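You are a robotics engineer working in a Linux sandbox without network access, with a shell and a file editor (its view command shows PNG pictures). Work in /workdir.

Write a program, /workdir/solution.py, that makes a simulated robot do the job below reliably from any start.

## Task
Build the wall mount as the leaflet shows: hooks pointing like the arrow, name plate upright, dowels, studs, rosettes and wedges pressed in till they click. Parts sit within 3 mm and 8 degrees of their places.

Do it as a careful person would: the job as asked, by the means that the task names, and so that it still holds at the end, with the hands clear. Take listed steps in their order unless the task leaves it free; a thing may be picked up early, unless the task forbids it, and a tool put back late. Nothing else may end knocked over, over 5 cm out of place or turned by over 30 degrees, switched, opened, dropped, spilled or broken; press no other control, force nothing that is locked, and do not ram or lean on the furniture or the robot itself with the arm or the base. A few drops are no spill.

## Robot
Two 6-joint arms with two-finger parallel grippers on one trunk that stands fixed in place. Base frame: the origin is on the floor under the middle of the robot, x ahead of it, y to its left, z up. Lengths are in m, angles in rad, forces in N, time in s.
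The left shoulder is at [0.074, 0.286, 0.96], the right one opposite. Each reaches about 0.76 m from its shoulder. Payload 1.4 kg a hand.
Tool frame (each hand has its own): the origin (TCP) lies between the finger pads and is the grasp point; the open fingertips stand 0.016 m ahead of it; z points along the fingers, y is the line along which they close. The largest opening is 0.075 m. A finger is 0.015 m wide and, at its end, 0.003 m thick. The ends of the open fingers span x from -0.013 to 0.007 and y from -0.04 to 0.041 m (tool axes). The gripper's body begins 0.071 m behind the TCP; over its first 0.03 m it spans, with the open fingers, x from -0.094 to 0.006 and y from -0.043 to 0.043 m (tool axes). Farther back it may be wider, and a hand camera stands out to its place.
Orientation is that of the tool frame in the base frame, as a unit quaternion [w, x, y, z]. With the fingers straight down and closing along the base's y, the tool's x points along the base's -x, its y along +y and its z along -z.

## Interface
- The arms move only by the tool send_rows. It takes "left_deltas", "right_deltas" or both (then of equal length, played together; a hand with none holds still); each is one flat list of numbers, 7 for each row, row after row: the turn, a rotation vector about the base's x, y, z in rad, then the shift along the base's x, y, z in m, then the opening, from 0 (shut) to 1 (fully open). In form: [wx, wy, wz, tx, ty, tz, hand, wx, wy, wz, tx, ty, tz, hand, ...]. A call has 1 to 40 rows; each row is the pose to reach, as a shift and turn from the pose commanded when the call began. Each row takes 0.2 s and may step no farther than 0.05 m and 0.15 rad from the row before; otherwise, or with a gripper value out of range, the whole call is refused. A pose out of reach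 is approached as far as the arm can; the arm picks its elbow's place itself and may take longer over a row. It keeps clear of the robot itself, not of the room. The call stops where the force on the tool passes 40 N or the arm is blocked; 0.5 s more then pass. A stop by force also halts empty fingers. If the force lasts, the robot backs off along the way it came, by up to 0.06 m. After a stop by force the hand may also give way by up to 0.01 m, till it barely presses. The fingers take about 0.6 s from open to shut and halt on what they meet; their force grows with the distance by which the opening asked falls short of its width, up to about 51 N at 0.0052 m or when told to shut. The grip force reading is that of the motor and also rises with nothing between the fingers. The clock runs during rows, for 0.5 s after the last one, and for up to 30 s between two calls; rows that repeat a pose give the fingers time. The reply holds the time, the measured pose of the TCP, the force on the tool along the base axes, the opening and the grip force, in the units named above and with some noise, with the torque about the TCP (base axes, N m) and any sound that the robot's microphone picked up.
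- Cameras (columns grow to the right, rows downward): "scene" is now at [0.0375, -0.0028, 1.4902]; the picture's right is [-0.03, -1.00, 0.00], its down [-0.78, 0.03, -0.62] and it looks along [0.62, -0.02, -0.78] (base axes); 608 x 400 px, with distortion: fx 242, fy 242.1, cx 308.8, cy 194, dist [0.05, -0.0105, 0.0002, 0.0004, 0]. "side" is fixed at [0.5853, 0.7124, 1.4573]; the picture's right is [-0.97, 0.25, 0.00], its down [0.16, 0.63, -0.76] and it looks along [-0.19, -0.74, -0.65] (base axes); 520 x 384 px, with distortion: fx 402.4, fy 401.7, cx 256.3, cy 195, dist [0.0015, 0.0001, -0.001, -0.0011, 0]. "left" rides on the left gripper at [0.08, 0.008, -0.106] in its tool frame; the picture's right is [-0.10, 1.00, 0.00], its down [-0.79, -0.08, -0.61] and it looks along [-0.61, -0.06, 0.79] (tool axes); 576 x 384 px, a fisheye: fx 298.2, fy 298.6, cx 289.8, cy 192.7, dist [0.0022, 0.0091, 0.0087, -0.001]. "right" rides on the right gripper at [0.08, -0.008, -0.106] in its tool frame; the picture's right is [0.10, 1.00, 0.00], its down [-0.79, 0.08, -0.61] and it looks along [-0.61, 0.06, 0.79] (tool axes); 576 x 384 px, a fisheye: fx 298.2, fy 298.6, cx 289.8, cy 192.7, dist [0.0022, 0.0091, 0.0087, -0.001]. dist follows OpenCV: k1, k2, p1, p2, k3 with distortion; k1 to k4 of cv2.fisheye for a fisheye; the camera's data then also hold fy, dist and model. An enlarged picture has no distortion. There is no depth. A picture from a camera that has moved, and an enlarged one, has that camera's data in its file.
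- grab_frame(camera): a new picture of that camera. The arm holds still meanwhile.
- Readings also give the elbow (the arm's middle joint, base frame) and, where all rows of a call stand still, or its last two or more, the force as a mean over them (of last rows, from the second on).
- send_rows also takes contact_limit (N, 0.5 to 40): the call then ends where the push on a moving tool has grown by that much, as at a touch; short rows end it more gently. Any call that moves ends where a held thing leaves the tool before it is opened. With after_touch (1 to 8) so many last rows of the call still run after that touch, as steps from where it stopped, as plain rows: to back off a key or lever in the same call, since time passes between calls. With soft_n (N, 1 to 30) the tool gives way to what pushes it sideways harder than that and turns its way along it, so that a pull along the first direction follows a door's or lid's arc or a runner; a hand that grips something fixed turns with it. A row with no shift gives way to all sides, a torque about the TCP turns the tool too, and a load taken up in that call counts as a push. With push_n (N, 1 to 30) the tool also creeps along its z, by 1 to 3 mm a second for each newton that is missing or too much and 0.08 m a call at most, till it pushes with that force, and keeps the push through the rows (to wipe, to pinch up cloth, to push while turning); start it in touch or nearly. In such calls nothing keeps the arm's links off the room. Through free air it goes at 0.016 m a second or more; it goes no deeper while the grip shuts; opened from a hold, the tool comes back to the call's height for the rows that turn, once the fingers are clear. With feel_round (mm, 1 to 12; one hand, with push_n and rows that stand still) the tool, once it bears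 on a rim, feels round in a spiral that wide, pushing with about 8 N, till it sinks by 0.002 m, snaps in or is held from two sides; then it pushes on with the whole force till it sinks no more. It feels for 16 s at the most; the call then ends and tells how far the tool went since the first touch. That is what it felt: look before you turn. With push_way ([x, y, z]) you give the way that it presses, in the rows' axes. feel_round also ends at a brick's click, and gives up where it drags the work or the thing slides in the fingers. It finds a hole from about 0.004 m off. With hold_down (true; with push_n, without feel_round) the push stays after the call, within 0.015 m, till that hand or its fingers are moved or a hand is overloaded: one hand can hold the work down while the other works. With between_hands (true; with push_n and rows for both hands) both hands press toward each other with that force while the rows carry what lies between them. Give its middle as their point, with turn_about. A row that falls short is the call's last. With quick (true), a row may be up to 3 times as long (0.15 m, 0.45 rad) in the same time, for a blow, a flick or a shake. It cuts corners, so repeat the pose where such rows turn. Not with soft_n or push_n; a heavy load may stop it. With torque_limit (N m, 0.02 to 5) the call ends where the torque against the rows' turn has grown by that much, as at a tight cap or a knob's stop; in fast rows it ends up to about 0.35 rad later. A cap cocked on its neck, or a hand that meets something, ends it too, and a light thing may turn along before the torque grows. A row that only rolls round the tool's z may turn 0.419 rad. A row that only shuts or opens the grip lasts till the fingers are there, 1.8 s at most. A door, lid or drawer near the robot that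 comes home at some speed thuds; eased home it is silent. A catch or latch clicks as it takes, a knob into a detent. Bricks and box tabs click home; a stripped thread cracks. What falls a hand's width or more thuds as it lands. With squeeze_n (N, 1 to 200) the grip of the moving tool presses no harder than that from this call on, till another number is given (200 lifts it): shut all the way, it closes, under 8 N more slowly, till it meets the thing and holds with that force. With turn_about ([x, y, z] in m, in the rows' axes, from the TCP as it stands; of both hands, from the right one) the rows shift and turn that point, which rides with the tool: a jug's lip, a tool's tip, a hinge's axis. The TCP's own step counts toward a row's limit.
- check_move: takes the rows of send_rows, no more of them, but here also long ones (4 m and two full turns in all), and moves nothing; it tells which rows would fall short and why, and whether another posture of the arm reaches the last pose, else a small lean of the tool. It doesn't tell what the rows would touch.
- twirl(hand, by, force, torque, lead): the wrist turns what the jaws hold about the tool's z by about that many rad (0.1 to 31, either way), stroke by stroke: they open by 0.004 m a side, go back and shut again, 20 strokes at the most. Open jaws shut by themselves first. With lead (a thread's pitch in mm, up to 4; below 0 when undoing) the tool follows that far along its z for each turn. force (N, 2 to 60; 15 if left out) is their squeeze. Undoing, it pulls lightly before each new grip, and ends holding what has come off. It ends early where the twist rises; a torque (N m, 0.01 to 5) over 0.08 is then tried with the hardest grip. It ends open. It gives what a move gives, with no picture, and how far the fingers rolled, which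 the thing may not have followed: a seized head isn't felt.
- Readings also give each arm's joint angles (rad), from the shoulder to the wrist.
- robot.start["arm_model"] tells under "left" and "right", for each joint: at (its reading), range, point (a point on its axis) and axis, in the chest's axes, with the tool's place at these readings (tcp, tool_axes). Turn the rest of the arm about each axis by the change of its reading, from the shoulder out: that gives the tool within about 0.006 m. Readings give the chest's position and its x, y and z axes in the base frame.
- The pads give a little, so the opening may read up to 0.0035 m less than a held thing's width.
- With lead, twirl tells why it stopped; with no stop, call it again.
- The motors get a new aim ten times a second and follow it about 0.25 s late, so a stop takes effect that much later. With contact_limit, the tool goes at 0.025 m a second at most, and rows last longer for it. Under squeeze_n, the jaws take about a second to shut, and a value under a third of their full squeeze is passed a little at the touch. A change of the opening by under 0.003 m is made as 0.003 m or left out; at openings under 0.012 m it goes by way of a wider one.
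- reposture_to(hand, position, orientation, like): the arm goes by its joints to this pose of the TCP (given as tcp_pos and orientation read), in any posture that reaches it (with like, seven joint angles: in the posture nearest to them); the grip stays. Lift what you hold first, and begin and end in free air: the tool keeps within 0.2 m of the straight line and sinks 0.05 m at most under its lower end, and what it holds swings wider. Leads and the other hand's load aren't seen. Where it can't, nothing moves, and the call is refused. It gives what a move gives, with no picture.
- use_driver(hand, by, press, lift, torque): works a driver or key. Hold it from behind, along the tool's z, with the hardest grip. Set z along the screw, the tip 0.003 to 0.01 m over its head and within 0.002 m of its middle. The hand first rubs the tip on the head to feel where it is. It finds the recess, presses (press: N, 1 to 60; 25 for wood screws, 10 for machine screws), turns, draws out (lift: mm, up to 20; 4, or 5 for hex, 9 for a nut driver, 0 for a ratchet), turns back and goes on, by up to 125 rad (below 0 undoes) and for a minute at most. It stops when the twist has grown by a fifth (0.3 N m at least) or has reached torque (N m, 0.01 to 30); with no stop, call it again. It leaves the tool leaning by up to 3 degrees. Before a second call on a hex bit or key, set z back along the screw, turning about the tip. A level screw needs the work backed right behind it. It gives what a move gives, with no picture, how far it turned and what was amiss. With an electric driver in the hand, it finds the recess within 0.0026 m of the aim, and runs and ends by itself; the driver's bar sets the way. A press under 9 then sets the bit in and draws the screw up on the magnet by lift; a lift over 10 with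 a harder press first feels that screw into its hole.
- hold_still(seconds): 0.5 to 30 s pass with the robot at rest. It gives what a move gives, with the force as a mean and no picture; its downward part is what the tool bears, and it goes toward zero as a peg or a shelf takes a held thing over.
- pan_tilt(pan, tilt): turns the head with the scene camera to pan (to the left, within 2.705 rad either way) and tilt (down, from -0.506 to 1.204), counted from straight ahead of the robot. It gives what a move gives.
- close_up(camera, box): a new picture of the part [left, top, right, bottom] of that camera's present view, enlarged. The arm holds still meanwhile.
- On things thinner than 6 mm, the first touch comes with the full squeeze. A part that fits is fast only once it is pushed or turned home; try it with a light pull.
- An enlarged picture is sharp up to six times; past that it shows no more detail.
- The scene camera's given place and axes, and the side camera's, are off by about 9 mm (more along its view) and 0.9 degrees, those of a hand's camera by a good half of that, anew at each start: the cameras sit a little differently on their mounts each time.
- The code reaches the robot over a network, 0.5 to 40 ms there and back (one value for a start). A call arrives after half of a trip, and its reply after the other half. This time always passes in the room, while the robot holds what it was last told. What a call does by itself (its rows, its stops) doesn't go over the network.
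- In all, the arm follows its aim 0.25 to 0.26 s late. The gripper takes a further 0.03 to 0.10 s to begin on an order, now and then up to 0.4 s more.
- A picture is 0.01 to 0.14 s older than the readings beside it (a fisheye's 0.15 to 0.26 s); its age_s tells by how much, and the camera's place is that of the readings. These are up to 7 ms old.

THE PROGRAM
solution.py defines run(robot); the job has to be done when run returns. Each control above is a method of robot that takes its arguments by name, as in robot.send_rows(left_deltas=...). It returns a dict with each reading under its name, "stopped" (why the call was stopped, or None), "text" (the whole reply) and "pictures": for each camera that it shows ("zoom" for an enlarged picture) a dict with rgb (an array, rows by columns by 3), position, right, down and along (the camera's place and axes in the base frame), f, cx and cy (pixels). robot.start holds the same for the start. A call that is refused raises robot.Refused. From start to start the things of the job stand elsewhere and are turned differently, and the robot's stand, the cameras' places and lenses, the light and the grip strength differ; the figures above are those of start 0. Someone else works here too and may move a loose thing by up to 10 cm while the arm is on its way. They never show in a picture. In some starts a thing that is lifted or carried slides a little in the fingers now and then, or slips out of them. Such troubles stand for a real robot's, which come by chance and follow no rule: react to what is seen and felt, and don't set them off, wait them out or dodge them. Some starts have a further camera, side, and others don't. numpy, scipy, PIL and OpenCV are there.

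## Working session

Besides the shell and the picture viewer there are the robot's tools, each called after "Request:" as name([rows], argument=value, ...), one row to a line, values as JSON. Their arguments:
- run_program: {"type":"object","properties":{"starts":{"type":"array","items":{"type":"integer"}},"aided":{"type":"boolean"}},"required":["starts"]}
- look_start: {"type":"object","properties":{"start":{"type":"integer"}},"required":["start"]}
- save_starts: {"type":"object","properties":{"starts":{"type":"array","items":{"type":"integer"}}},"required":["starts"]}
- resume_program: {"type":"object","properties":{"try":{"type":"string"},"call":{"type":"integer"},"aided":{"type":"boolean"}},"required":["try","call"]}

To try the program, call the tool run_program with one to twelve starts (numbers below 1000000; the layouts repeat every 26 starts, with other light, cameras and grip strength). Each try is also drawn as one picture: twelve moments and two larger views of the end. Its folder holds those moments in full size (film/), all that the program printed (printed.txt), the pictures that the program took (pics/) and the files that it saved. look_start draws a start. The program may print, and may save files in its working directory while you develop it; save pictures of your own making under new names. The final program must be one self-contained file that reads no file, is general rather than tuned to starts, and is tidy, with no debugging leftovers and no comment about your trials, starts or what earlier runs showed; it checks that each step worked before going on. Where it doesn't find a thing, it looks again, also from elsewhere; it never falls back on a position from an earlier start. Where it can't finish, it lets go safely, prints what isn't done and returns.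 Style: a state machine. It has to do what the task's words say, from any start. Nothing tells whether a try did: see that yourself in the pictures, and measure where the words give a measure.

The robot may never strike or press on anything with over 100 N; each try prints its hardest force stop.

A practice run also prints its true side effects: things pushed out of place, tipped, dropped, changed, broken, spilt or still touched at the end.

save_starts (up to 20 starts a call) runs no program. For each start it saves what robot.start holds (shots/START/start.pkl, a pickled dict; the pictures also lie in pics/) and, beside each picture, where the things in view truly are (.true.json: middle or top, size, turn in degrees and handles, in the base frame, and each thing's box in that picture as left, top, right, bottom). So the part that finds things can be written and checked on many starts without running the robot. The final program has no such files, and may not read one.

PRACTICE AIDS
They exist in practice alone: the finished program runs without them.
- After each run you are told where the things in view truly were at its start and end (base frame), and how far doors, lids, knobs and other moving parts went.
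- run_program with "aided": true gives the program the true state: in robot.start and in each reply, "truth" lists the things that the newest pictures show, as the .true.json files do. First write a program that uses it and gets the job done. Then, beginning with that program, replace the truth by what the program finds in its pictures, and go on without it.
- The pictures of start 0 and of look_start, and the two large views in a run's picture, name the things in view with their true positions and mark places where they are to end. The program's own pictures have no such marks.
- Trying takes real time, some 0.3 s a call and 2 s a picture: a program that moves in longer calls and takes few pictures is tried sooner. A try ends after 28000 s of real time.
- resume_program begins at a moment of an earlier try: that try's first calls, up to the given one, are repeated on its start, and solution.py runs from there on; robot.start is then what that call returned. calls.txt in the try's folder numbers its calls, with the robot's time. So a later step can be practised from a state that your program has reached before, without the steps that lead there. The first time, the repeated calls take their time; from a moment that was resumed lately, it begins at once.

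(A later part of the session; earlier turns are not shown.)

```bash
cd /workdir && W=170 ./lg 021_start68 'NR>=285 && NR<=560' | cut -c1-170
```

```text
tray at [-0.0 0.1 0.0 | -0.0 0.0 0.0] 0.744
== PLAN None 670 s, cpu 79, 456 MB
route rosette 1.806 [(0, [0.0, -135.0, 8.0], 1.0)]
plan left 1.806 width 28.0 ('-10/-60', 7.0, array([-212.3,  220.8,  -11. ])) ('-10/60', 7.0, array([   0., -135.,    8.])) grip [-0.291 -0.    30.244]
== APPROACH rosette 671 s, cpu 80, 456 MB
refit rosette [0.6 1.1 0.1 | 0.0 -0.2 7.0] 0.371 at [-211.7  221.8  -10.9]
SAY The rosette is not where it was taken to be.
confirm hook [-165.796  417.023   35.024] None False
confirm hook [-26.105 367.285  35.058] None False
confirm hook [102.949 351.21   35.05 ] None False
confirm wedge [-145.11  -378.159   18.   ] None False
confirm wedge [ -75.06  -378.161   18.   ] None False
confirm wedge [  -5.003 -378.172   18.   ] None False
confirm wedge [  65.091 -378.148   18.   ] None False
found rosette 1.098 [-210.5  222.6    7.1] [-0.76  0.13  0.64] 166.906
== PLAN rosette 677 s, cpu 81, 456 MB
route rosette 3.637 [(0, [-51.0, 9.0, 23.0], 0.6), (1, [0.0, -135.0, 8.0], 1.0)]
plan left 3.637 width 28.0 ('-15/-9', 7.0, array([-200.7,  220.9,   -1.3])) ('-15/60', 7.0, array([-51. ,   8.7,  22.7])) grip [10.272  0.    21.048]
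== APPROACH rosette 680 s, cpu 83, 456 MB
refit rosette [-0.5 -1.3 -5.0 | 0.3 3.7 -0.6] 0.904 at [-201.2  219.6   -6.3]
== PLAN rosette 685 s, cpu 84, 456 MB
route rosette 3.998 [(0, [-51.0, 9.0, 23.0], 0.6), (1, [0.0, -135.0, 8.0], 1.0)]
plan left 3.998 width 28.0 ('-19/-10', 4.5, array([-201.2,  219.6,   -6.3])) ('-15/60', 7.0, array([-51. ,   8.7,  22.7])) grip [10.272  0.    21.048]
== APPROACH rosette 688 s, cpu 86, 456 MB
refit rosette [-0.0 -0.1 -0.4 | 0.1 0.5 0.1] 0.89 at [-201.2  219.5   -6.7]
refit rosette [0.2 0.0 -0.2 | -0.1 -0.1 -0.1] 0.913 at [-201.   219.6   -6.9]
== GRASP rosette 696 s, cpu 86, 456 MB
miss [-0.5 -0.4 1.3 | -0.1 0.3 -0.1]
miss [0.2 0.2 -0.3 | -0.1 -0.1 0.0]
== CARRY rosette 705 s, cpu 87, 456 MB
== ALIGN rosette 710 s, cpu 87, 456 MB
held [-0.2 -0.0 0.0 | -0.1 0.0 -0.1] 0.952 0.983 still at [-51.   10.5  37.7] axis [-21.9 -38.2]
miss [-0.2 1.5 12.0 | 0.3 0.1 -0.1]
held [-0.1 -0.0 0.1 | -0.0 0.0 -0.0] 0.945 0.983 still at [-52.5   7.9  26.5] axis [-21.7 -38.3]
miss [-1.7 -1.0 0.8 | 0.4 0.3 0.1]
held [-0.0 -0.0 0.1 | 0.0 0.0 0.0] 0.952 0.983 still at [-50.4   9.2  25.7] axis [-22.  -38.1]
miss [0.4 0.2 0.0 | -0.0 -0.2 0.2]
== ENTER rosette 722 s, cpu 88, 456 MB
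== PUSH rosette 722 s, cpu 88, 456 MB
held [-0.0 -0.0 0.1 | 0.0 0.1 0.0] 0.926 0.983 still at [-50.6   9.3  23.5] axis [-21.6 -37.7]
== RELEASE rosette 728 s, cpu 88, 456 MB
== CHECK rosette 730 s, cpu 88, 456 MB
refit rosette [4.2 6.6 0.4 | 0.2 0.6 1.1] 0.301 at [-46.3  15.9  23.1]
SAY The rosette is not where it was taken to be.
confirm wedge [ -75.06  -378.161   18.   ] None False
confirm wedge [-145.11  -378.159   18.   ] None False
confirm wedge [  -5.003 -378.172   18.   ] None False
confirm wedge [  65.091 -378.148   18.   ] None False
confirm hook [-143.397  340.826   35.016] None False
confirm hook [-26.105 367.285  35.058] None False
confirm hook [102.949 351.21   35.05 ] None False
confirm hook [-165.796  417.023   35.024] None False
found rosette 1.206 [-50.8   9.   31.1] [-0.32 -0.69  0.64] -114.853
== PLAN rosette 734 s, cpu 89, 456 MB
route rosette 1.862 [(1, [0.0, -135.0, 8.0], 1.0)]
plan right 1.862 width 28.0 ('+40/65', 7.0, array([-46.6,  18.1,  22.7])) ('-10/-75', 7.0, array([   0., -135.,    8.])) grip [-0.291 -0.    30.244]
== APPROACH rosette 737 s, cpu 91, 456 MB
refit rosette [0.5 0.3 -1.4 | 1.6 -0.9 -0.2] 0.45 at [-46.1  18.3  21.3]
refit rosette [-0.3 -1.5 1.1 | -0.6 -0.4 -1.1] 0.389 at [-46.4  16.8  22.4]
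== GRASP rosette 749 s, cpu 92, 456 MB
miss [1.1 -2.5 0.8 | 0.1 0.4 -0.0]
miss [-0.7 -0.2 0.0 | 0.1 0.0 0.2]
== CARRY rosette 756 s, cpu 93, 456 MB
== ALIGN rosette 762 s, cpu 93, 456 MB
  slid? (2,) [-0.1 0.2 -0.1 | 0.1 -0.1 -0.0] 0.43 ('[-0.2 0.2 -0.2 | 0.2 0.3 0.0]', 0.38)
held [0.2 -0.0 0.2 | -0.1 0.1 -0.0] 0.43 0.984 moved at [  -1.3 -135.1   35.1] axis [-0.2 -0.1]
miss [-1.4 0.2 13.1 | 0.1 -0.2 -0.1]
  slid? () [-0.1 -0.0 -0.0 | -0.0 0.1 0.0] 0.412 ('[0.3 0.2 0.1 | 0.5 -1.2 -0.2]', 0.39) ('[2.2 -8.4 1.8 | -30.5 -6.8 -0.4]', 0.37)
held [-0.0 -0.1 0.0 | 0.1 -0.0 0.0] 0.412 0.984 still at [  -0.2 -134.    23.7] axis [-0. -0.]
miss [-0.3 1.3 1.7 | 0.0 -0.0 -0.2]
held [0.1 0.1 -0.0 | -0.3 -0.1 -0.0] 0.447 0.984 still at [  -0.3 -134.9   21.6] axis [-0.3 -0. ]
miss [-0.4 0.4 -0.4 | 0.0 -0.3 -0.2]
== ENTER rosette 777 s, cpu 95, 456 MB
held [-0.0 0.0 -0.0 | 0.0 0.1 0.0] 0.434 0.984 still at [  -0.6 -134.6   19.8] axis [ 0.2 -1.1]
BLOCKED
== ALIGN rosette 787 s, cpu 95, 456 MB
  slid? () [0.1 0.1 0.0 | 0.2 -0.3 -0.1] 0.407 ('[0.1 0.1 0.1 | 0.3 -0.4 -0.1]', 0.37) ('[1.5 -7.2 3.9 | -30.1 -8.1 0.3]', 0.37)
held [0.1 0.1 -0.0 | -0.4 0.1 -0.0] 0.407 0.984 still at [  -1.8 -134.7   25.5] axis [ 0.2 -1.1]
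miss [-2.1 0.5 3.5 | 1.1 0.2 -0.3]
held [0.1 0.0 -0.0 | -0.2 0.1 -0.0] 0.442 0.984 still at [  -1.  -133.5   22.4] axis [ 0.2 -0.3]
miss [-1.3 1.7 0.4 | 0.4 0.2 0.2]
held [0.1 0.2 -0.0 | -0.6 -0.0 -0.0] 0.443 0.984 still at [   0.  -134.1   21.5] axis [-0.7 -0.1]
miss [-0.2 1.1 -0.5 | 0.1 -0.7 0.0]
held [0.0 0.1 -0.1 | -0.4 0.2 -0.0] 0.451 0.984 still at [   0.3 -135.3   22.5] axis [-0.6 -0.3]
miss [0.0 -0.1 0.5 | 0.3 -0.6 0.2]
== ENTER rosette 808 s, cpu 97, 456 MB
  #419 t610 right 10 {'contact_limit': 12} at [   0.2 -134.7   51. ] F [0.5, -0.1, 0.3] gap 26.3/55 stopped in row 9 (right hand): the force on the tool changed by as muc
held [0.1 0.2 -0.0 | -0.9 -0.0 -0.0] 0.425 0.983 still at [   0.5 -135.7   20.9] axis [-0.8 -1.5]
BLOCKED
== ALIGN rosette 817 s, cpu 97, 456 MB
  slid? () [0.3 0.1 0.0 | 0.4 -1.0 -0.1] 0.413 ('[0.2 0.1 0.0 | 0.4 -0.6 -0.1]', 0.38)
held [0.0 0.3 -0.0 | -1.1 0.2 -0.1] 0.413 0.983 still at [  -0.1 -135.2   25.7] axis [-1.7 -1.8]
miss [-0.2 -0.3 3.7 | 1.8 -1.7 -0.2]
held [-0.0 -0.2 -0.0 | 1.0 0.0 0.0] 0.454 0.983 still at [   0.8 -136.1   21.5] axis [0.7 0.4]
miss [0.8 -1.1 -0.5 | -0.4 0.7 0.4]
held [0.0 -0.0 0.0 | -0.2 0.1 -0.0] 0.448 0.983 still at [   0.4 -136.6   21.8] axis [-0.2  0.1]
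miss [0.3 -1.7 -0.2 | -0.1 -0.2 0.1]
held [0.1 0.2 -0.0 | -0.3 0.0 -0.0] 0.439 0.983 still at [   0.7 -135.9   21.3] axis [-0.5 -0. ]
miss [0.6 -1.0 -0.7 | 0.0 -0.5 0.0]
held [0.0 -0.1 0.0 | 0.3 0.0 0.0] 0.478 0.983 still at [  -0.3 -135.9   21.9] axis [0.3 0.2]
miss [-0.4 -1.0 -0.1 | -0.2 0.3 0.2]
== ENTER rosette 842 s, cpu 99, 456 MB
  #437 t627 right 10 {'contact_limit': 12} at [   0.  -133.9   50.9] F [2.8, 0.7, 3.3] gap 26.3/55 stopped in row 7 (right hand): the force on the tool changed by as much
held [-0.0 0.2 -0.0 | -0.8 -0.0 -0.0] 0.463 0.983 still at [   0.1 -135.7   20.9] axis [-0.4 -0.4]
BLOCKED
== ALIGN rosette 851 s, cpu 99, 456 MB
held [0.0 -0.0 -0.0 | 0.2 0.1 -0.0] 0.43 0.983 still at [  -0.3 -134.2   25.8] axis [-0.1 -0.4]
miss [0.1 0.1 3.8 | 0.4 -0.1 0.1]
held [0.0 -0.1 -0.1 | 0.3 0.1 0.0] 0.469 0.983 still at [  -0.2 -132.8   22.3] axis [0.7 0.1]
miss [0.1 1.5 0.3 | -0.1 0.7 -0.4]
held [0.1 -0.1 -0.0 | 0.3 0.0 0.0] 0.458 0.983 still at [  -0.6 -134.1   23.4] axis [0.2 0. ]
miss [-0.3 0.2 1.4 | -0.0 0.2 0.0]
== ENTER rosette 866 s, cpu 100, 456 MB
  #449 t638 right 11 {'contact_limit': 12} at [  -0.6 -131.6   50. ] F [3.6, 0.3, 1.9] gap 26.3/55 stopped in row 9 (right hand): the force on the tool changed by as much
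held [0.0 0.0 -0.0 | 0.1 0.0 0.0] 0.476 0.983 still at [  -1.4 -132.9   20.2] axis [ 0.7 -0.4]
BLOCKED
== ALIGN rosette 876 s, cpu 101, 456 MB
  slid? () [0.0 0.0 0.0 | 0.2 -0.4 -0.0] 0.419 ('[-0.0 0.0 -0.0 | 0.1 0.0 0.0]', 0.38) ('[-2.3 7.0 5.5 | 21.8 6.7 -1.3]', 0.37)
held [0.0 0.1 -0.0 | -0.4 0.1 -0.0] 0.419 0.983 still at [  -1.2 -131.6   26.1] axis [ 0.3 -0.5]
miss [-1.6 4.4 4.1 | 0.5 0.3 -0.0]
held [-0.0 -0.2 -0.0 | 0.7 0.1 0.0] 0.454 0.983 still at [   0.8 -136.5   21.4] axis [ 0.4 -0.2]
miss [0.4 -0.5 -0.6 | 0.2 0.4 0.1]
== ENTER rosette 886 s, cpu 102, 456 MB
  #458 t646 right 9 {'contact_limit': 12} at [   0.1 -134.8   51.1] F [-1.6, -0.6, 0.2] gap 26.3/55 stopped in row 7 (right hand): the force on the tool changed by as muc
held [0.0 -0.1 0.0 | 0.5 -0.1 0.0] 0.456 0.983 still at [  -0.1 -136.5   21.3] axis [ 0.9 -0.2]
BLOCKED
== ALIGN rosette 895 s, cpu 102, 456 MB
held [0.0 0.1 -0.0 | -0.2 0.2 -0.0] 0.47 0.983 still at [   0.7 -135.4   25.2] axis [0.4 0. ]
miss [1.1 -1.7 3.2 | -0.0 0.4 0.1]
held [0.0 0.1 -0.0 | -0.5 -0.0 -0.0] 0.479 0.983 still at [  -0.8 -130.4   22.7] axis [-0.9  0.2]
miss [-0.4 3.3 0.7 | -0.2 -0.9 0.2]
held [0.0 0.0 -0.0 | -0.3 -0.0 -0.0] 0.497 0.983 still at [  -0.7 -134.4   20.8] axis [-0.4  0.4]
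miss [-0.3 -0.8 -1.2 | -0.4 -0.4 0.0]
== ENTER rosette 910 s, cpu 104, 456 MB
held [-0.1 0.1 0.0 | -0.9 0.3 -0.1] 0.471 0.983 still at [  -0.3 -134.3   20.3] axis [-0.8 -1.2]
BLOCKED
== ALIGN rosette 921 s, cpu 104, 456 MB
held [0.1 -0.1 0.0 | 1.1 -0.0 0.0] 0.441 0.983 still at [  -0.5 -132.8   24.9] axis [ 0.3 -0.5]
miss [-1.2 3.9 2.9 | 0.5 0.3 -0.1]
held [0.0 0.0 -0.0 | 0.0 0.1 -0.0] 0.497 0.983 still at [   0.4 -135.8   24.8] axis [ 0.1 -0.5]
miss [-0.3 0.8 2.8 | 0.5 0.1 -0.0]
held [0.0 0.0 -0.0 | -0.2 -0.1 0.0] 0.478 0.983 still at [   1.3 -137.5   21.5] axis [-0.  -0.1]
miss [0.6 -0.9 -0.5 | 0.1 -0.0 0.1]
held [0.0 0.3 -0.1 | -1.0 0.2 -0.1] 0.474 0.983 still at [   1.2 -136.1   21.5] axis [-0.9 -0.5]
release at [   0. -135.   11.] -9/-75 True
== CARRY rosette 940 s, cpu 106, 456 MB
== ALIGN rosette 943 s, cpu 106, 456 MB
held [0.1 0.1 -0.0 | -0.0 -0.1 0.0] 0.438 0.983 still at [   1.4 -136.    32.9] axis [-0.4  0.4]
miss [1.3 -0.8 10.9 | -0.4 -0.4 -0.1]
held [0.0 -0.1 -0.1 | 0.2 -0.2 0.0] 0.496 0.983 still at [   0.8 -136.3   21.4] axis [-0.1  0.7]
miss [0.7 -1.0 -0.6 | -0.7 -0.1 -0.0]
held [0.0 -0.0 -0.0 | 0.1 0.1 -0.0] 0.491 0.983 still at [   0.5 -135.8   21.7] axis [-0.1  0.3]
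miss [0.4 -0.5 -0.3 | -0.3 -0.1 0.1]
== ENTER rosette 955 s, cpu 107, 456 MB
  #494 t681 right 10 {'contact_limit': 12} at [   0.7 -133.9   50.7] F [2.0, 0.5, 2.1] gap 26.3/55 stopped in row 7 (right hand): the force on the tool changed by as much
held [-0.0 0.1 0.0 | -0.5 -0.0 -0.0] 0.49 0.983 still at [   0.4 -135.3   21.1] axis [-0.3 -0.3]
BLOCKED
== ALIGN rosette 963 s, cpu 107, 456 MB
held [0.0 -0.0 -0.0 | 0.3 0.2 -0.0] 0.431 0.983 still at [  -0.4 -133.4   25.6] axis [ 0.1 -0.4]
miss [-0.5 2.0 3.6 | 0.4 0.1 0.1]
held [0.1 -0.1 -0.0 | 0.2 0.0 0.0] 0.48 0.983 still at [  -0.5 -133.9   22.5] axis [ 0.7 -0.5]
miss [-0.7 1.5 0.5 | 0.5 0.7 0.2]
held [0.0 -0.1 -0.0 | 0.3 0.1 -0.0] 0.481 0.983 still at [  -1.2 -134.5   22.4] axis [ 0.6 -0.6]
miss [-1.3 0.9 0.4 | 0.6 0.6 0.2]
held [0.0 -0.1 0.0 | 0.3 -0.0 0.0] 0.488 0.983 still at [  -0.7 -134.7   21.7] axis [ 0.3 -0.2]
miss [-0.8 0.7 -0.3 | 0.2 0.3 0.2]
held [0.0 -0.1 0.0 | 0.5 -0.1 0.0] 0.443 0.983 still at [   0.3 -135.6   22.1] axis [ 0.4 -0. ]
miss [0.2 -0.2 0.1 | 0.0 0.4 0.1]
== ENTER rosette 985 s, cpu 109, 456 MB
  #512 t698 right 10 {'contact_limit': 12} at [   0.  -134.4   51. ] F [-1.0, -0.9, 1.3] gap 26.3/55 stopped in row 8 (right hand): the force on the tool changed by as mu
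held [-0.0 -0.1 0.0 | 0.2 0.1 0.0] 0.482 0.983 still at [  -0.5 -135.9   21.3] axis [ 0.8 -0.3]
BLOCKED
== ALIGN rosette 993 s, cpu 109, 456 MB
held [0.0 0.0 0.0 | -0.1 0.2 -0.0] 0.461 0.983 still at [   0.6 -134.6   26.4] axis [ 0.3 -0.1]
miss [0.2 0.5 4.4 | 0.1 0.3 0.0]
held [0.0 -0.1 0.0 | 0.4 0.1 0.0] 0.479 0.983 still at [  -0.7 -132.8   23.2] axis [0.1 0.4]
miss [-1.1 2.3 1.2 | -0.4 0.1 0.2]
held [-0.0 -0.0 0.0 | 0.0 -0.1 0.0] 0.476 0.983 still at [   0.3 -135.7   21.2] axis [-0.1  0.4]
miss [-0.1 -0.6 -0.8 | -0.4 -0.1 -0.2]
== ENTER rosette 1006 s, cpu 111, 456 MB
  #524 t708 right 9 {'contact_limit': 12} at [   0.5 -134.7   50.9] F [0.3, 0.1, 1.2] gap 26.3/55 stopped in row 8 (right hand): the force on the tool changed by as much 
held [-0.0 0.0 -0.0 | -0.1 -0.0 -0.0] 0.493 0.983 still at [   0.3 -135.8   21.3] axis [ 0.3 -0.7]
BLOCKED
== ALIGN rosette 1013 s, cpu 111, 456 MB
held [-0.0 0.0 -0.0 | -0.4 0.3 -0.0] 0.483 0.983 still at [  -0.5 -135.5   25.2] axis [ 0.2 -1.1]
miss [-0.5 -1.2 3.2 | 1.1 0.2 -0.4]
held [0.1 0.2 -0.1 | -0.4 0.1 -0.0] 0.498 0.983 still at [  -2.3 -132.9   21.9] axis [-0.  -0.4]
miss [-2.3 1.4 -0.1 | 0.4 -0.0 0.2]
held [0.1 0.0 -0.0 | -0.2 0.2 -0.0] 0.517 0.983 still at [  -0.4 -133.9   21.6] axis [-0.1 -0.3]
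miss [-0.4 0.4 -0.4 | 0.3 -0.1 0.1]
== ENTER rosette 1024 s, cpu 112, 456 MB
held [0.1 -0.2 -0.0 | 0.5 0.3 -0.0] 0.51 0.983 still at [  -0.3 -134.4   21. ] axis [ 0.9 -1.1]
BLOCKED
== ALIGN rosette 1034 s, cpu 112, 456 MB
held [0.0 -0.1 -0.0 | 0.4 -0.0 0.0] 0.456 0.983 still at [  -1.3 -134.7   24.5] axis [ 1.4 -0.7]
miss [-1.8 1.0 2.5 | 0.7 1.4 -0.0]
held [0.0 -0.0 -0.0 | 0.1 -0.1 0.0] 0.498 0.983 still at [  -1.  -133.    23.3] axis [ 0.3 -0. ]
miss [-1.5 2.7 1.3 | 0.0 0.3 0.5]
held [0.0 -0.1 -0.0 | 0.2 0.0 0.0] 0.471 0.983 still at [   0.9 -135.8   21.9] axis [ 0.2 -0.2]
miss [0.4 -0.1 -0.1 | 0.2 0.2 -0.1]
== ENTER rosette 1045 s, cpu 113, 456 MB
  #548 t730 right 10 {'contact_limit': 12} at [   1.3 -134.9   50.7] F [0.1, -0.6, 1.6] gap 26.3/55 stopped in row 9 (right hand): the force on the tool changed by as muc
held [0.0 -0.0 -0.0 | 0.2 -0.1 0.0] 0.476 0.983 still at [   0.8 -136.    21.5] axis [ 1.  -1.2]
BLOCKED
== ALIGN rosette 1053 s, cpu 113, 456 MB
held [0.0 -0.1 -0.0 | 0.2 0.3 -0.0] 0.506 0.983 still at [   0.7 -135.2   25.8] axis [ 1.3 -1.4]
miss [1.2 -1.7 3.8 | 1.4 1.3 -0.2]
held [0.1 0.1 0.0 | -0.6 0.1 -0.0] 0.495 0.983 still at [  -2.4 -132.3   22.7] axis [-0.6 -0. ]
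miss [-2.0 1.2 0.7 | 0.0 -0.6 0.4]
held [0.0 0.0 -0.0 | 0.0 0.1 -0.0] 0.48 0.983 still at [   0.7 -134.7   22.3] axis [-0.2  0.3]
miss [1.2 -1.3 0.3 | -0.3 -0.2 -0.1]
held [0.0 0.1 0.0 | -0.5 0.3 -0.0] 0.487 0.983 still at [  -0.  -133.4   23. ] axis [-0.5 -0.1]
miss [0.4 0.1 1.0 | 0.1 -0.5 -0.2]
== ENTER rosette 1069 s, cpu 115, 456 MB
  #563 t745 right 10 {'contact_limit': 12} at [  -0.6 -131.9   50.1] F [-1.1, -0.8, 0.6] gap 26.3/55 stopped in row 9 (right hand): the force on the tool changed by as mu
held [0.0 -0.0 -0.0 | 0.3 0.0 0.0] 0.518 0.983 still at [  -0.8 -133.5   20.8] axis [ 0.4 -1.2]
BLOCKED
== ALIGN rosette 1076 s, cpu 115, 456 MB
held [0.0 0.0 -0.0 | -0.2 -0.1 0.0] 0.441 0.983 still at [  -0.6 -133.2   26.2] axis [ 0.2 -1.1]
miss [-1.5 3.3 4.2 | 1.1 0.2 0.1]
held [0.0 -0.1 -0.0 | 0.2 0.0 0.0] 0.486 0.983 still at [   0.2 -132.8   22.6] axis [ 0.5 -0.3]
miss [-0.7 3.6 0.6 | 0.3 0.5 0.2]
held [0.0 0.1 -0.0 | -0.3 0.2 -0.0] 0.517 0.983 still at [   0.7 -136.3   22.1] axis [-0.5 -0.1]
miss [-0.2 0.1 0.1 | 0.1 -0.5 0.2]
== ENTER rosette 1088 s, cpu 116, 456 MB
  #575 t755 right 10 {'contact_limit': 12} at [   1.2 -135.2   50.7] F [1.3, 0.5, 2.8] gap 26.3/55 stopped in row 8 (right hand): the force on the tool changed by as much
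held [0.0 -0.1 0.0 | 0.4 -0.1 0.0] 0.507 0.983 still at [   0.7 -136.5   21.6] axis [ 0.4 -0.9]
BLOCKED
SAY enter: the rosette does not go in
== RECOVER rosette 1096 s, cpu 116, 456 MB
release at [-104. -194.    0.] -7/0 False
== CARRY rosette 1097 s, cpu 117, 456 MB
== ALIGN rosette 1101 s, cpu 117, 456 MB
held [-0.0 0.2 -0.0 | -0.6 0.2 -0.0] 0.449 0.983 still at [-100.8 -196.    15.1] axis [-0.7 -1.2]
miss [3.0 -2.0 12.1 | 1.2 -0.7 -0.0]
held [0.0 0.0 0.0 | -0.2 0.3 -0.0] 0.512 0.983 still at [-104.1 -193.5    3.7] axis [-0.2 -0.6]
miss [-0.4 0.5 0.7 | 0.6 -0.2 -0.0]
== ENTER rosette 1108 s, cpu 118, 456 MB
== PUSH rosette 1108 s, cpu 118, 456 MB
held [0.0 -0.1 -0.0 | 0.6 -0.2 0.0] 0.513 0.983 still at [-104.  -193.9    2.6] axis [-0.1  0.2]
== RELEASE rosette 1114 s, cpu 118, 456 MB
== CHECK rosette 1116 s, cpu 118, 456 MB
refit rosette [-10.3 -1.1 -0.2 | 0.8 0.0 -0.0] 0.319 at [-114.3 -195.1   -0.2]
SAY The rosette is not where it was taken to be.
confirm wedge [-145.11  -378.159   18.   ] None False
confirm wedge [ -75.06  -378.161   18.   ] None False
confirm wedge [  -5.003 -378.172   18.   ] None False
confirm wedge [  65.091 -378.148   18.   ] None False
confirm hook [-143.397  340.826   35.016] None False
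confirm hook [-26.105 367.285  35.058] None False
confirm hook [102.949 351.21   35.05 ] None False
confirm hook [-165.796  417.023   35.024] None False
found rosette 1.114 [-113.1 -194.9   13. ] [ 0.  0. -1.] 179.838
== PLAN rosette 1120 s, cpu 119, 456 MB
route rosette 4.676 [(0, [-97.0, 209.0, 14.0], 0.0), (1, [0.0, -135.0, 8.0], 1.0)]
plan left 4.676 width 28.0 ('+55/-75', 7.0, array([-113.1, -194.9,   26.1])) ('-35/60', 7.0, array([-97.5, 209.3,  13.9])) grip [8.232 0.    5.463]
== APPROACH rosette 1125 s, cpu 125, 456 MB
refit rosette [-0.3 0.5 0.4 | -0.0 0.0 0.0] 0.868 at [-113.4 -194.5   26.5]
refit rosette [-0.3 -0.6 -0.3 | -0.0 -0.0 -0.0] 0.474 at [-113.7 -195.1   26.2]
== GRASP rosette 1140 s, cpu 126, 456 MB
miss [0.7 2.6 0.6 | -0.3 0.4 -0.1]
miss [1.1 0.3 0.5 | 0.2 -0.1 0.0]
== CARRY rosette 1148 s, cpu 126, 456 MB
== ALIGN rosette 1154 s, cpu 126, 456 MB
held [0.0 0.1 0.3 | 0.8 0.1 -0.3] 0.884 0.988 moved at [-97.8 210.7  28.3] axis [-28.2 -49.9]
miss [-0.6 0.9 11.3 | -0.0 -0.5 0.5]
held [-0.1 -0.1 0.1 | -0.1 0.0 0.0] 0.872 0.988 still at [-97.8 212.5  17.7] axis [-28.6 -49.6]
miss [-0.6 2.7 0.7 | 0.1 -0.0 0.0]
held [-0.1 -0.0 0.1 | -0.1 -0.0 0.0] 0.871 0.988 still at [-98.  210.7  17. ] axis [-28.7 -49.6]
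miss [-0.8 0.9 0.1 | 0.2 -0.0 -0.0]
== ENTER rosette 1166 s, cpu 128, 456 MB
== PUSH rosette 1166 s, cpu 128, 456 MB
held [-0.0 -0.0 0.1 | -0.0 -0.0 0.0] 0.878 0.988 still at [-98.2 208.7  14.8] axis [-28.7 -49.6]
== RELEASE rosette 1172 s, cpu 128, 456 MB
== CHECK rosette 1175 s, cpu 128, 456 MB
refit rosette [-2.7 1.5 1.4 | -0.9 0.5 -1.0] 0.394 at [-100.9  210.2   15.3]
```

```bash
cd /workdir && W=190 ./lg 021_start69 'NR>=438 && NR<=490' | cut -c1-190; echo; W=190 ./lg 021_start69 'NR>=155 && NR<=185' | cut -c1-190
```

```text
route hook 2.597 [(0, [-100.0, -205.0, 0.0], 1.0), (1, [-38.0, -75.0, 19.0], 1.0)]
plan left 2.597 width 40.0 ('-25/85', 7.0, array([-118.7,  435.9,   -1.3])) ('+65/-30', 7.0, array([-100. , -205.1,    0. ])) grip [  8.    -12.385  61.017]
== APPROACH hook 1028 s, cpu 98, 459 MB
refit hook [0.0 0.7 -0.2 | 0.3 -0.4 0.2] 0.723 at [-118.7  436.6   -1.4]
refit hook [-0.1 -0.2 -0.2 | 0.2 -0.1 -0.0] 0.715 at [-118.9  436.4   -1.7]
== GRASP hook 1038 s, cpu 98, 459 MB
miss [2.3 -2.7 -5.9 | 0.0 -0.4 0.3]
miss [1.6 -3.0 -4.2 | -0.2 -1.0 0.5]
miss [1.5 -0.9 -1.5 | -0.2 -0.9 0.1]
== CARRY hook 1047 s, cpu 99, 459 MB
SAY carry: the left hand did not get through: it fell short
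== RECOVER hook 1050 s, cpu 99, 459 MB
release at [-112.    193.      9.53] -25/90 False
== CARRY hook 1051 s, cpu 99, 459 MB
SAY carry: the left hand did not get through: it fell short
== RECOVER hook 1052 s, cpu 99, 459 MB
release at [-79.572 254.311   9.53 ] -25/-120 False
== CARRY hook 1054 s, cpu 100, 459 MB
SAY carry: the left hand did not get through: it fell short
== RECOVER hook 1055 s, cpu 100, 459 MB
  #537 t769 left 30 {'contact_limit': 8} at [-196.4  427.    31. ] F [1.0, 1.5, -1.0] gap 38.9/57 stopped in row 26 (left hand): the force on the tool changed by as much as was asked; the co
== SURVEY hook 1072 s, cpu 100, 459 MB
tray at [0.0 -0.0 -0.0 | 0.0 0.0 0.0] 0.74
confirm hook [-107.46   469.968   -1.372] -1.121 False
found hook 1.374 [-205.5  396.1    7.5] [ 0.  1. -0.] 0.035
== PLAN None 1083 s, cpu 107, 459 MB
== EXAMINE hook 1083 s, cpu 107, 459 MB
examine left +0/30 [-192.506  403.646   82.527]
== CHECK hook 1087 s, cpu 107, 459 MB
refit hook [-0.3 0.0 0.7 | -0.0 -0.5 0.0] 0.78 at [-212.7  361.1    4.1]
== PLAN hook 1090 s, cpu 107, 459 MB
== DRAG hook 1090 s, cpu 107, 459 MB
SAY No hand can take the hook as it lies.
drag left +0/-15 [-206.477  394.552   34.472] [ 0. 40.  0.]
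miss [0.2 -0.9 1.0 | -0.0 -0.1 -0.1]
== SURVEY hook 1108 s, cpu 111, 459 MB
tray at [0.0 -0.0 -0.0 | 0.0 0.0 0.0] 0.742
confirm hook [-205.87   396.154    8.255] -0.153 False
found hook 1.299 [-211.   402.8   -1.4] [-0.03  1.   -0.  ] 1.609
== PLAN None 1116 s, cpu 113, 459 MB
== EXAMINE hook 1116 s, cpu 113, 459 MB
examine left +0/90 [-210.988  417.751   73.591]
== CHECK hook 1119 s, cpu 114, 459 MB
refit hook [-0.2 0.1 -0.4 | 0.9 -0.5 0.0] 0.621 at [-218.2  367.7   -1.7]
== PLAN hook 1121 s, cpu 114, 459 MB
route hook 3.622 [(0, [-145.0, -4.0, 0.0], 1.0), (1, [-38.0, -75.0, 19.0], 1.0)]
plan left 3.622 width 40.0 ('-34/92', 2.5, array([-218.2,  367.7,   -1.7])) ('+55/-120', 7.0, array([-145.1,   -4. ,    0. ])) grip [ 8.    -8.232 68.037]
== APPROACH hook 1123 s, cpu 115, 459 MB
refit hook [-0.1 0.5 0.9 | -1.5 -0.3 -0.0] 0.586 at [-218.3  368.1   -0.8]
refit hook [-0.1 -0.1 0.6 | -1.1 -0.3 0.1] 0.569 at [-218.4  368.1   -0.2]
== GRASP hook 1130 s, cpu 116, 459 MB
miss [-2.0 2.5 2.1 | 0.4 0.2 0.3]
miss [-0.9 2.2 2.1 | -0.1 -0.1 0.3]

== PLAN None 393 s, cpu 43, 459 MB
route batten 1.007 [(0, [0.0, 75.0, 19.0], 1.0)]
plan left 1.007 width 40.0 ('+5/-0', 7.0, array([-20.3, 245. ,  14.4])) ('+5/-0', 7.0, array([ 0., 75., 33.])) grip [-17.397   0.     -5.757]
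== APPROACH batten 393 s, cpu 43, 459 MB
refit batten [0.4 0.2 -0.4 | 0.5 -0.1 -0.1] 0.618 at [-19.9 245.2  14. ]
refit batten [0.1 -0.1 -0.4 | 0.2 -0.1 -0.0] 0.567 at [-19.8 245.   13.5]
== GRASP batten 401 s, cpu 44, 459 MB
miss [-0.6 -0.3 1.1 | -0.4 0.4 0.1]
== CARRY batten 407 s, cpu 44, 459 MB
== ALIGN batten 411 s, cpu 44, 459 MB
held [-0.7 -0.1 -0.5 | 0.5 0.4 0.0] 0.902 0.985 moved at [-0.4 73.5 55.7] axis [-0.1 -0.7]
miss [-0.4 -1.5 12.7 | -0.7 0.1 -0.2]
  #205 t313 left 11 {'contact_limit': 12} at [16.5 73.1 58.8] F [1.7, -1.0, 1.7] gap 39.1/57 stopped in row 8 (left hand): the force on the tool changed by as much as was asked; the commande
  #206 t314 left 8 {'contact_limit': 12} at [16.8 73.7 57.9] F [-2.0, 1.1, -0.2] gap 39.1/57 stopped in row 6 (left hand): the force on the tool changed by as much as was asked; the commande
SAY align: the hand or the batten met something on the way down
== RECOVER batten 420 s, cpu 45, 459 MB
release at [ 58. 242.  14.] +5/0 False
== CARRY batten 422 s, cpu 45, 459 MB
== ALIGN batten 426 s, cpu 45, 459 MB
held [0.1 0.1 0.0 | -0.1 0.6 0.0] 0.85 0.985 moved at [ 54.5 242.6  27.7] axis [-0.7  0.6]
miss [-3.5 0.6 10.7 | 0.6 0.7 0.5]
held [0.0 -0.0 -0.0 | -0.0 -0.0 0.0] 0.826 0.985 still at [ 57.4 242.3  15.8] axis [-0.2  0.4]
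miss [-0.6 0.3 -1.2 | 0.4 0.2 -0.1]
== ENTER batten 432 s, cpu 46, 459 MB
== PUSH batten 432 s, cpu 46, 459 MB
held [0.0 0.0 0.0 | -0.0 -0.0 -0.0] 0.829 0.985 still at [ 59.4 241.5  14.1] axis [0.1 0.4]
== RELEASE batten 437 s, cpu 46, 459 MB
== CHECK batten 438 s, cpu 46, 459 MB
refit batten [-1.2 -0.1 -0.4 | 0.2 -0.7 0.0] 0.666 at [ 58.1 241.5  13.6]
== SURVEY batten 439 s, cpu 46, 459 MB
tray at [-0.0 0.1 -0.0 | -0.0 0.0 0.0] 0.769
```

```bash
cd /workdir && A=1 W=230 ./lg 021_start69 '/== GRASP hook 1038/,/== SURVEY hook 1072/' | cut -c1-230; cat lg
```

```text
== GRASP hook 1038 s, cpu 98, 459 MB
  #522 t739 left 10 {'contact_limit': 15} at [-106.6  497.7   12.3] F [-0.3, 0.2, -0.7] gap 54.0/0
miss [2.3 -2.7 -5.9 | 0.0 -0.4 0.3]
  #524 t742 left 11 {'contact_limit': 15} at [-108.2  498.8   16.2] F [0.7, 1.3, -0.6] gap 54.0/0
miss [1.6 -3.0 -4.2 | -0.2 -1.0 0.5]
  #526 t745 left 11 {'contact_limit': 15} at [-108.3  501.3   20.2] F [0.2, 1.2, 0.4] gap 54.0/0
miss [1.5 -0.9 -1.5 | -0.2 -0.9 0.1]
  #528 t746 left 2  at [-108.5  500.2   20.5] F [1.7, 1.5, -0.5] gap 38.9/57
== CARRY hook 1047 s, cpu 99, 459 MB
  #530 t749 left 40  at [-191.   434.3  210.2] F [1.3, 0.9, 0.3] gap 38.9/57
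SAY carry: the left hand did not get through: it fell short
== RECOVER hook 1050 s, cpu 99, 459 MB
  #531 t750 left 2  at [-191.1  434.3  210.2] F [1.5, 1.7, 0.1] gap 38.9/56
release at [-112.    193.      9.53] -25/90 False
== CARRY hook 1051 s, cpu 99, 459 MB
  #532 t752 left 17  at [-191.4  434.5  210.8] F [1.1, -0.3, -1.5] gap 38.9/57
SAY carry: the left hand did not get through: it fell short
== RECOVER hook 1052 s, cpu 99, 459 MB
  #533 t752 left 2  at [-191.4  434.5  210.7] F [0.0, -0.7, -0.2] gap 38.9/57
release at [-79.572 254.311   9.53 ] -25/-120 False
== CARRY hook 1054 s, cpu 100, 459 MB
  #534 t754 left 36  at [-191.7  433.   212.9] F [0.8, 2.1, -0.4] gap 38.9/57
SAY carry: the left hand did not get through: it fell short
== RECOVER hook 1055 s, cpu 100, 459 MB
  #535 t755 left 2  at [-191.8  433.1  212.7] F [1.1, 1.0, 0.0] gap 38.9/57
  #536 t763 left 40 {'contact_limit': 8} at [-196.2  428.8   97.9] F [-1.6, -1.6, 0.1] gap 38.9/57
  #537 t769 left 30 {'contact_limit': 8} at [-196.4  427.    31. ] F [1.0, 1.5, -1.0] gap 38.9/57 stopped in row 26 (left hand): the force on the tool changed by as much as was asked; the commanded pose now lies on the row's line,
  #538 t771 left 7  at [-194.8  440.1   53.6] F [1.1, -0.3, -0.6] gap 49.0/0
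== SURVEY hook 1072 s, cpu 100, 459 MB
#!/bin/bash
# lg RUN [awk range]: the log without the call lines
d=$(ls -d /workdir/runs/${1} /workdir/runs/${1}* 2>/dev/null | head -1); grep -v -E "^  #[0-9]+ (grab_frame|close_up)|^     lag|^look|^    [a-z]+ \[" $d/log.txt | { if [ -z "$A" ]; then grep -v -E "^  #[0-9]+ t.*gap [0-9./-]+$"; else cat; fi; } | awk "${2:-1}" | cut -c1-${W:-200}
```

```bash
cd /workdir && awk '/== CARRY hook 1047/,/== SURVEY hook 1072/' runs/021_start69/log.txt | cut -c1-200; grep -n -E "^(530|532|534)\b" runs/021_start69/calls.txt | cut -c1-600; ls runs/021_start69
```

```text
== CARRY hook 1047 s, cpu 99, 459 MB
  #530 t749 left 40  at [-191.   434.3  210.2] F [1.3, 0.9, 0.3] gap 38.9/57
     lag [105.4 -636.9 18.5 | 46.0 -84.4 -83.7]
SAY carry: the left hand did not get through: it fell short
== RECOVER hook 1050 s, cpu 99, 459 MB
  #531 t750 left 2  at [-191.1  434.3  210.2] F [1.5, 1.7, 0.1] gap 38.9/56
     lag [0.1 0.0 0.0 | -0.0 0.0 0.2]
release at [-112.    193.      9.53] -25/90 False
== CARRY hook 1051 s, cpu 99, 459 MB
  #532 t752 left 17  at [-191.4  434.5  210.8] F [1.1, -0.3, -1.5] gap 38.9/57
     lag [92.3 -189.3 -172.9 | -4.4 -1.0 5.1]
SAY carry: the left hand did not get through: it fell short
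== RECOVER hook 1052 s, cpu 99, 459 MB
  #533 t752 left 2  at [-191.4  434.5  210.7] F [0.0, -0.7, -0.2] gap 38.9/57
     lag [0.0 0.0 0.0 | -0.2 0.0 -0.0]
release at [-79.572 254.311   9.53 ] -25/-120 False
== CARRY hook 1054 s, cpu 100, 459 MB
  #534 t754 left 36  at [-191.7  433.   212.9] F [0.8, 2.1, -0.4] gap 38.9/57
     lag [80.8 -249.2 -172.4 | -11.2 -3.7 155.2]
SAY carry: the left hand did not get through: it fell short
== RECOVER hook 1055 s, cpu 100, 459 MB
  #535 t755 left 2  at [-191.8  433.1  212.7] F [1.1, 1.0, 0.0] gap 38.9/57
     lag [0.1 -0.1 0.2 | 0.0 0.0 0.0]
  #536 t763 left 40 {'contact_limit': 8} at [-196.2  428.8   97.9] F [-1.6, -1.6, 0.1] gap 38.9/57
     lag [4.7 4.4 -4.4 | 1.3 -1.1 -0.2]
  #537 t769 left 30 {'contact_limit': 8} at [-196.4  427.    31. ] F [1.0, 1.5, -1.0] gap 38.9/57 stopped in row 26 (left hand): the force on the tool changed by as much as was asked; the commanded po
     lag [4.7 6.5 -21.2 | 2.2 -1.1 -0.4]
  #538 t771 left 7  at [-194.8  440.1   53.6] F [1.1, -0.3, -0.6] gap 49.0/0
     lag [-0.7 -1.6 1.8 | -0.6 0.1 0.1]
== SURVEY hook 1072 s, cpu 100, 459 MB
530:530 749.3 s send_rows
532:532 751.5 s send_rows
534:534 753.7 s send_rows
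calls.txt
dbg
film
film.png
fits.pkl
log.txt
pics
printed.txt
solution.py
states.pkl
```

```bash
cd /workdir && cat src/05_dev.py; cat lib.py
```

```text
import pickle, time, os  # dev
np.set_printoptions(precision=3, suppress=True, linewidth=220)  # dev
LOG = [None]  # dev
def log(*a):  # dev
    if LOG[0] is None: LOG[0] = open("log.txt", "w", buffering=1) if "runs" in os.getcwd() else __import__("sys").stdout  # dev
    __import__('builtins').print(*[round(float(v), 3) if isinstance(v, (float, np.floating)) else v for v in a], file=LOG[0])  # dev
def short(d): return "[%s | %s]" % (" ".join("%.1f" % v for v in d[:3] * 1000), " ".join("%.1f" % v for v in d[3:] / DEG))  # dev
CALLS = [0]; TRUTH = [None]; FAULTS = np.random.default_rng(); DROP = [False]  # dev
def inject(rig, arm, poses):  # dev
    """Practice only: lets the part fall somewhere along a carry, as a slip would."""  # dev
    wanted, DROP[0] = DROP[0], False  # dev
    if not wanted or not os.path.exists("/workdir/inject.txt") or FAULTS.random() > float(open("/workdir/inject.txt").read()): return False  # dev
    k = min(int(FAULTS.uniform(0.3, 0.95) * len(poses)), len(poses) - 3, 37); log("INJECT at row", k, "of", len(poses))  # dev
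    steps = difference(np.array(poses[:k + 2]), arm.commanded)  # dev
    rig.call("send_rows", **{arm.hand + "_deltas": np.c_[steps[:, 3:], steps[:, :3], np.r_[np.zeros(k), [min(1, arm.gap / FULL_GAP + .15)] * 2]].ravel().tolist()})  # dev
    arm.commanded = arm.read; rig.set_gap(arm, 0); return True  # dev
def trace(control, arguments, rig):  # dev
    CALLS[0] += 1; r = rig.reply  # dev
    if r.get("truth") and arguments.get("camera") == "scene" and control == "grab_frame": TRUTH[0] = r["truth"]  # dev
    if control in ("grab_frame", "close_up"): return log("  #%d" % CALLS[0], control, arguments["camera"])  # dev
    extra = [l for l in r["text"].split("\n") if not l.startswith(("left", "right", "chest", "head", "clock", "truth", "stops so far"))]  # dev
    for a in rig.arms:  # dev
        rows = arguments.get(a.hand + "_deltas")  # dev
        if rows: log("  #%d t%.0f" % (CALLS[0], r["clock"]), a.hand, len(rows) // 7, {k: (np.round(v, 2).tolist()) for k, v in arguments.items() if "deltas" not in k} or "", "at", (a.pose_at(a.q)[:3, 3] * 1000).round(1), "F", r[a.hand + "_wrist_force"], "gap %.1f/%.0f" % (a.gap * 1000, r[a.hand + "_grip_force"]), *[e[:150] for e in extra[:2]])  # dev
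STARTED = time.time()  # dev
SAID = []  # dev
def print(*a, **k):  # dev
    if "runs" not in os.getcwd(): return __import__("builtins").print(*a, **k)  # dev
    log("SAY", *a); SAID.append(a)  # dev
    if str(a[0]).startswith(("Done", "Not done")): __import__("builtins").print(*a, "said", len(SAID) - 1, "calls", CALLS[0], "%.0f s" % (time.time() - STARTED))  # dev
BEFORE = {}  # dev
def give_up(job, kind):  # dev
    limit = float(open("/workdir/limit.txt").read()) if os.path.exists("/workdir/limit.txt") else 99  # dev
    if job.setbacks - BEFORE.setdefault(kind, job.setbacks) < limit: return False  # dev
    log("GIVE UP", kind.name); STAGES[:] = [s for s in STAGES if s[0].kind is not kind and kind not in [g.kind for g in s[0].guides]]; return True  # dev
def lean(T): return "%+.0f/%.0f" % (np.arccos(-T[2, 2]) / DEG * np.sign(-T[2, 0] + 1e-9), np.arctan2(-T[0, 1], T[1, 1]) / DEG)  # dev
def snap(tag, view, items, scale=None, others=()):  # dev
    if "runs" not in os.getcwd(): return  # dev
    os.makedirs("dbg", exist_ok=True)  # dev
    scale = scale or (2 if view.fisheye else 1)  # dev
    im = cv2.resize(view.rgb, None, fx=scale, fy=scale, interpolation=cv2.INTER_CUBIC)  # dev
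    for s, T in items:  # dev
        for u in view.project(outline(view, s, T, others).points):  # dev
            cv2.circle(im, (int((u[0] + .5) * scale * 16 - 8), int((u[1] + .5) * scale * 16 - 8)), 16, (0, 255, 0), -1, cv2.LINE_AA, 4)  # dev
    cv2.imwrite("dbg/%04d_%s.jpg" % (CALLS[0], tag), im[:, :, ::-1], [cv2.IMWRITE_JPEG_QUALITY, 85])  # dev
    if tag != "stock":  # dev
        names = {id(k.shape): k.name for k in KINDS} | {id(TRAY): "tray", id(LEAFLET): "leaflet"}  # dev
        named = lambda L: [(names.get(id(s)) or round(float(np.abs(s.corners[:, 1]).min() * 2000)), T) for s, T in L]  # dev
        with open("fits.pkl", "ab") as f: pickle.dump(dict(call=CALLS[0], tag=tag, shot=view.shot, pose=view.pose, items=named(items), others=named(others)), f)  # dev
class Keeper(pickle.Pickler):  # dev
    def persistent_id(self, o):  # dev
        if isinstance(o, Kind): return ("kind", KINDS.index(o))  # dev
        if isinstance(o, Place): return ("place", PLACES.index(o))  # dev
        if isinstance(o, Arm): return ("arm", HANDS.index(o.hand))  # dev
        if isinstance(o, Part): return ("part", id(o), KINDS.index(o.kind), o.pose, o.place and PLACES.index(o.place), o.home, o.seen_closely, o.doubtful)  # dev
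def checkpoint(job, state):  # dev
    if "runs" not in os.getcwd() or job.bench is None: return  # dev
    b = job.bench; tr = job.transfer and tuple(job.transfer._replace(source=tuple(job.transfer.source), target=tuple(job.transfer.target)))  # dev
    d = dict(state=state.name, call=CALLS[0], parts=b.parts, failures=b.failures, doubts=b.doubts, truth=TRUTH[0], leaflet=b.leaflet[0][1], head=job.rig.head.pose, shot=job.rig.head.picture, clicked=job.rig.clicked,  # dev
             arms=[{k: v for k, v in a.__dict__.items() if k != "linkage"} for a in job.rig.arms], arm=job.arm, part=job.part, transfer=tr, target=job.target and tuple(job.target), held=job.held, tries=dict(job.tries), setbacks=job.setbacks)  # dev
    with open("states.pkl", "ab") as f: Keeper(f).dump(d)  # dev
def load_state(job, folder, call, state=None):  # dev
    made = {}  # dev
    class Loader(pickle.Unpickler):  # dev
        def persistent_load(self, p):  # dev
            if p[0] == "part":  # dev
                part = made.setdefault(p[1], Part(KINDS[p[2]], p[3])); part.pose, part.place, part.home, part.seen_closely = p[3], None if p[4] is None else PLACES[p[4]], p[5], p[6]; part.doubtful = len(p) > 7 and p[7]  # dev
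                return part  # dev
            return {"kind": KINDS, "place": PLACES, "arm": job.rig.arms}[p[0]][p[1]]  # dev
    with open(folder + "/states.pkl", "rb") as f:  # dev
        while True:  # dev
            made.clear(); d = Loader(f).load()  # dev
            if d["call"] == call and state in (None, d["state"]): break  # dev
    for a, k in zip(job.rig.arms, d["arms"]):  # dev
        a.__dict__.update(k)  # dev
        if len(a.errors) == 15: a.errors = Arm.USUAL.copy(); q = a.q; a.q, T = a.sightings.pop(); a.learn(a.base @ T); a.learn(a.base @ T); a.q = q  # dev
    job.rig.head = View({**d["shot"], "rgb": np.zeros((400, 608, 3), np.uint8)}); job.rig.head.pose = d["head"]; job.rig.clicked = d["clicked"]  # dev
    job.bench = Bench(job.rig.arms, d["leaflet"]); job.bench.parts, job.bench.failures, job.bench.doubts, TRUTH[0] = d["parts"], d["failures"], d.get("doubts", []), d.get("truth")  # dev
    t = d["transfer"]; job.transfer = t and Transfer(*t[:4], Station(*t[4]), Station(*t[5]), *t[6:])  # dev
    job.arm, job.part, job.target, job.held, job.tries, job.setbacks = d["arm"], d["part"], d["target"] and Station(*d["target"]), d["held"], Counter(d.get("tries", {})), d.get("setbacks", 0)  # dev
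    CALLS[0] = call  # dev
    return State[d["state"]]  # dev
def resumed(job, state):  # dev
    if not os.path.exists("/workdir/resume.txt"): return state  # dev
    folder, call, *name = open("/workdir/resume.txt").read().split(); os.remove("/workdir/resume.txt")  # dev
    return load_state(job, "/workdir/runs/" + folder, int(call), *name)  # dev
def inspect(job):  # dev
    if job.held is not None or job.bench is None or os.path.exists("/workdir/noinspect.txt"): return  # dev
    for arm in job.rig.arms:  # dev
        view = job.look_from(arm, (-0.02, 0.06, 0.15), 0, 10)  # dev
        for part in job.bench.parts:  # dev
            if part.place and part.middle[1] * arm.side > -0.01 and job.shows(view, part):  # dev
                s, T = fit_at_rest(part, job.rig.look_closely(arm, view, part), job.hiding(view, part), [view]); log("   final", part.kind.name, short(difference(T, part.place.pose)), s)  # dev
import glob as _g
for _f in sorted(_g.glob('/workdir/src/*.py')): exec(compile(open(_f).read(),_f,'exec'))
import pickle,json,glob,time,sys
np.set_printoptions(precision=4,suppress=True,linewidth=200)
def loadpic(f):
    p=json.load(open(f[:-4]+'.json')); p={k:(np.array(v) if isinstance(v,list) else v) for k,v in p.items()}
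    p['rgb']=cv2.imread(f)[:,:,::-1].copy(); return p
def overlay(view,items,scale=2,others=(),gamma=0.8):
    im=cv2.resize((255*(view.rgb/255.)**gamma).astype('u1'),None,fx=scale,fy=scale,interpolation=cv2.INTER_CUBIC)
    for k,(s,T) in enumerate(items):
        o=outline(view,s,T,[x for j,x in enumerate(items) if j!=k]+list(others))
        for u in view.project(o.points):
            cv2.circle(im,(int((u[0]+.5)*scale*16-8),int((u[1]+.5)*scale*16-8)),12,(255,0,0) if k==0 else (0,255,0),-1,cv2.LINE_AA,4)
    return im
def show(ims,out='v/a.png',cols=2):
    h=max(i.shape[0] for i in ims);w=max(i.shape[1] for i in ims);M=np.zeros((h*((len(ims)+cols-1)//cols),w*cols,3),'u1')
    for k,i in enumerate(ims): M[(k//cols)*h:(k//cols)*h+i.shape[0],(k%cols)*w:(k%cols)*w+i.shape[1]]=i if i.ndim==3 else i[...,None]
    cv2.imwrite('/workdir/'+out,M[:,:,::-1])
def kept(run):
    L=pickle.load(open(f'/workdir/runs/{run}/keep.pkl','rb'))
    for k in L:
        v=View.__new__(View);v.__dict__.update(k['state']);v.blurs={};k['view']=v
    return L
def asview(d):
    v=View.__new__(View);v.__dict__.update(d);v.blurs={};v.faint=.15;return v
def mosaics():
    return {s:{**d,'m':asview(d['m']),'wide':asview(d['wide'])} for s,d in pickle.load(open('/workdir/v/mos.pkl','rb')).items()}
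def shape_named(n):
    return gripper_shape(n) if isinstance(n,int) else TRAY if n=='tray' else LEAFLET if n=='leaflet' else next(k for k in KINDS if k.name==n).shape
def fits(run,tag=None,kind=None):
    L=[]
    with open(f'/workdir/runs/{run}/fits.pkl','rb') as f:
        while True:
            try: d=pickle.load(f)
            except EOFError: break
            if tag in (None,d['tag']) and kind in (None,d['items'][0][0]): L.append(SimpleNamespace(run=run,name=d['items'][0][0],T=d['items'][0][1],**d))
    return L
def opened(d):
    f=[picfiles(d.run)[d.shot]]
    d.view=View(loadpic(f[0]));d.view.pose=d.pose;d.shape=shape_named(d.name);d.hid=[(shape_named(n),T) for n,T in d.others];d.tool=d.others[0][1];d.file=f[0]
    return d
@functools.lru_cache(None)
def picfiles(run):
    calls=[int(l.split()[0][1:]) for l in open(f'/workdir/runs/{run}/log.txt') if l.startswith('  #') and l.split()[1] in ('grab_frame','close_up')]
    fs=sorted((f for f in glob.glob(f'/workdir/runs/{run}/pics/*.png') if '/000_' not in f),key=lambda f:int(f.split('/')[-1].split('_')[0]))
    assert len(fs)==len(calls),(len(fs),len(calls))
    return dict(zip(calls,fs))

def job_at(run,state,nth=-1):
    """The job as it was on the nth entry into a state."""
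    calls=[];c=0
    for l in open(f'/workdir/runs/{run}/log.txt'):
        if l.startswith('  #'): c=int(l.split()[0][1:])
        if l.startswith('== '+state): calls.append(c)
    job=Job(SimpleNamespace(start={}));load_state(job,f'/workdir/runs/{run}',calls[nth],state);return job
```

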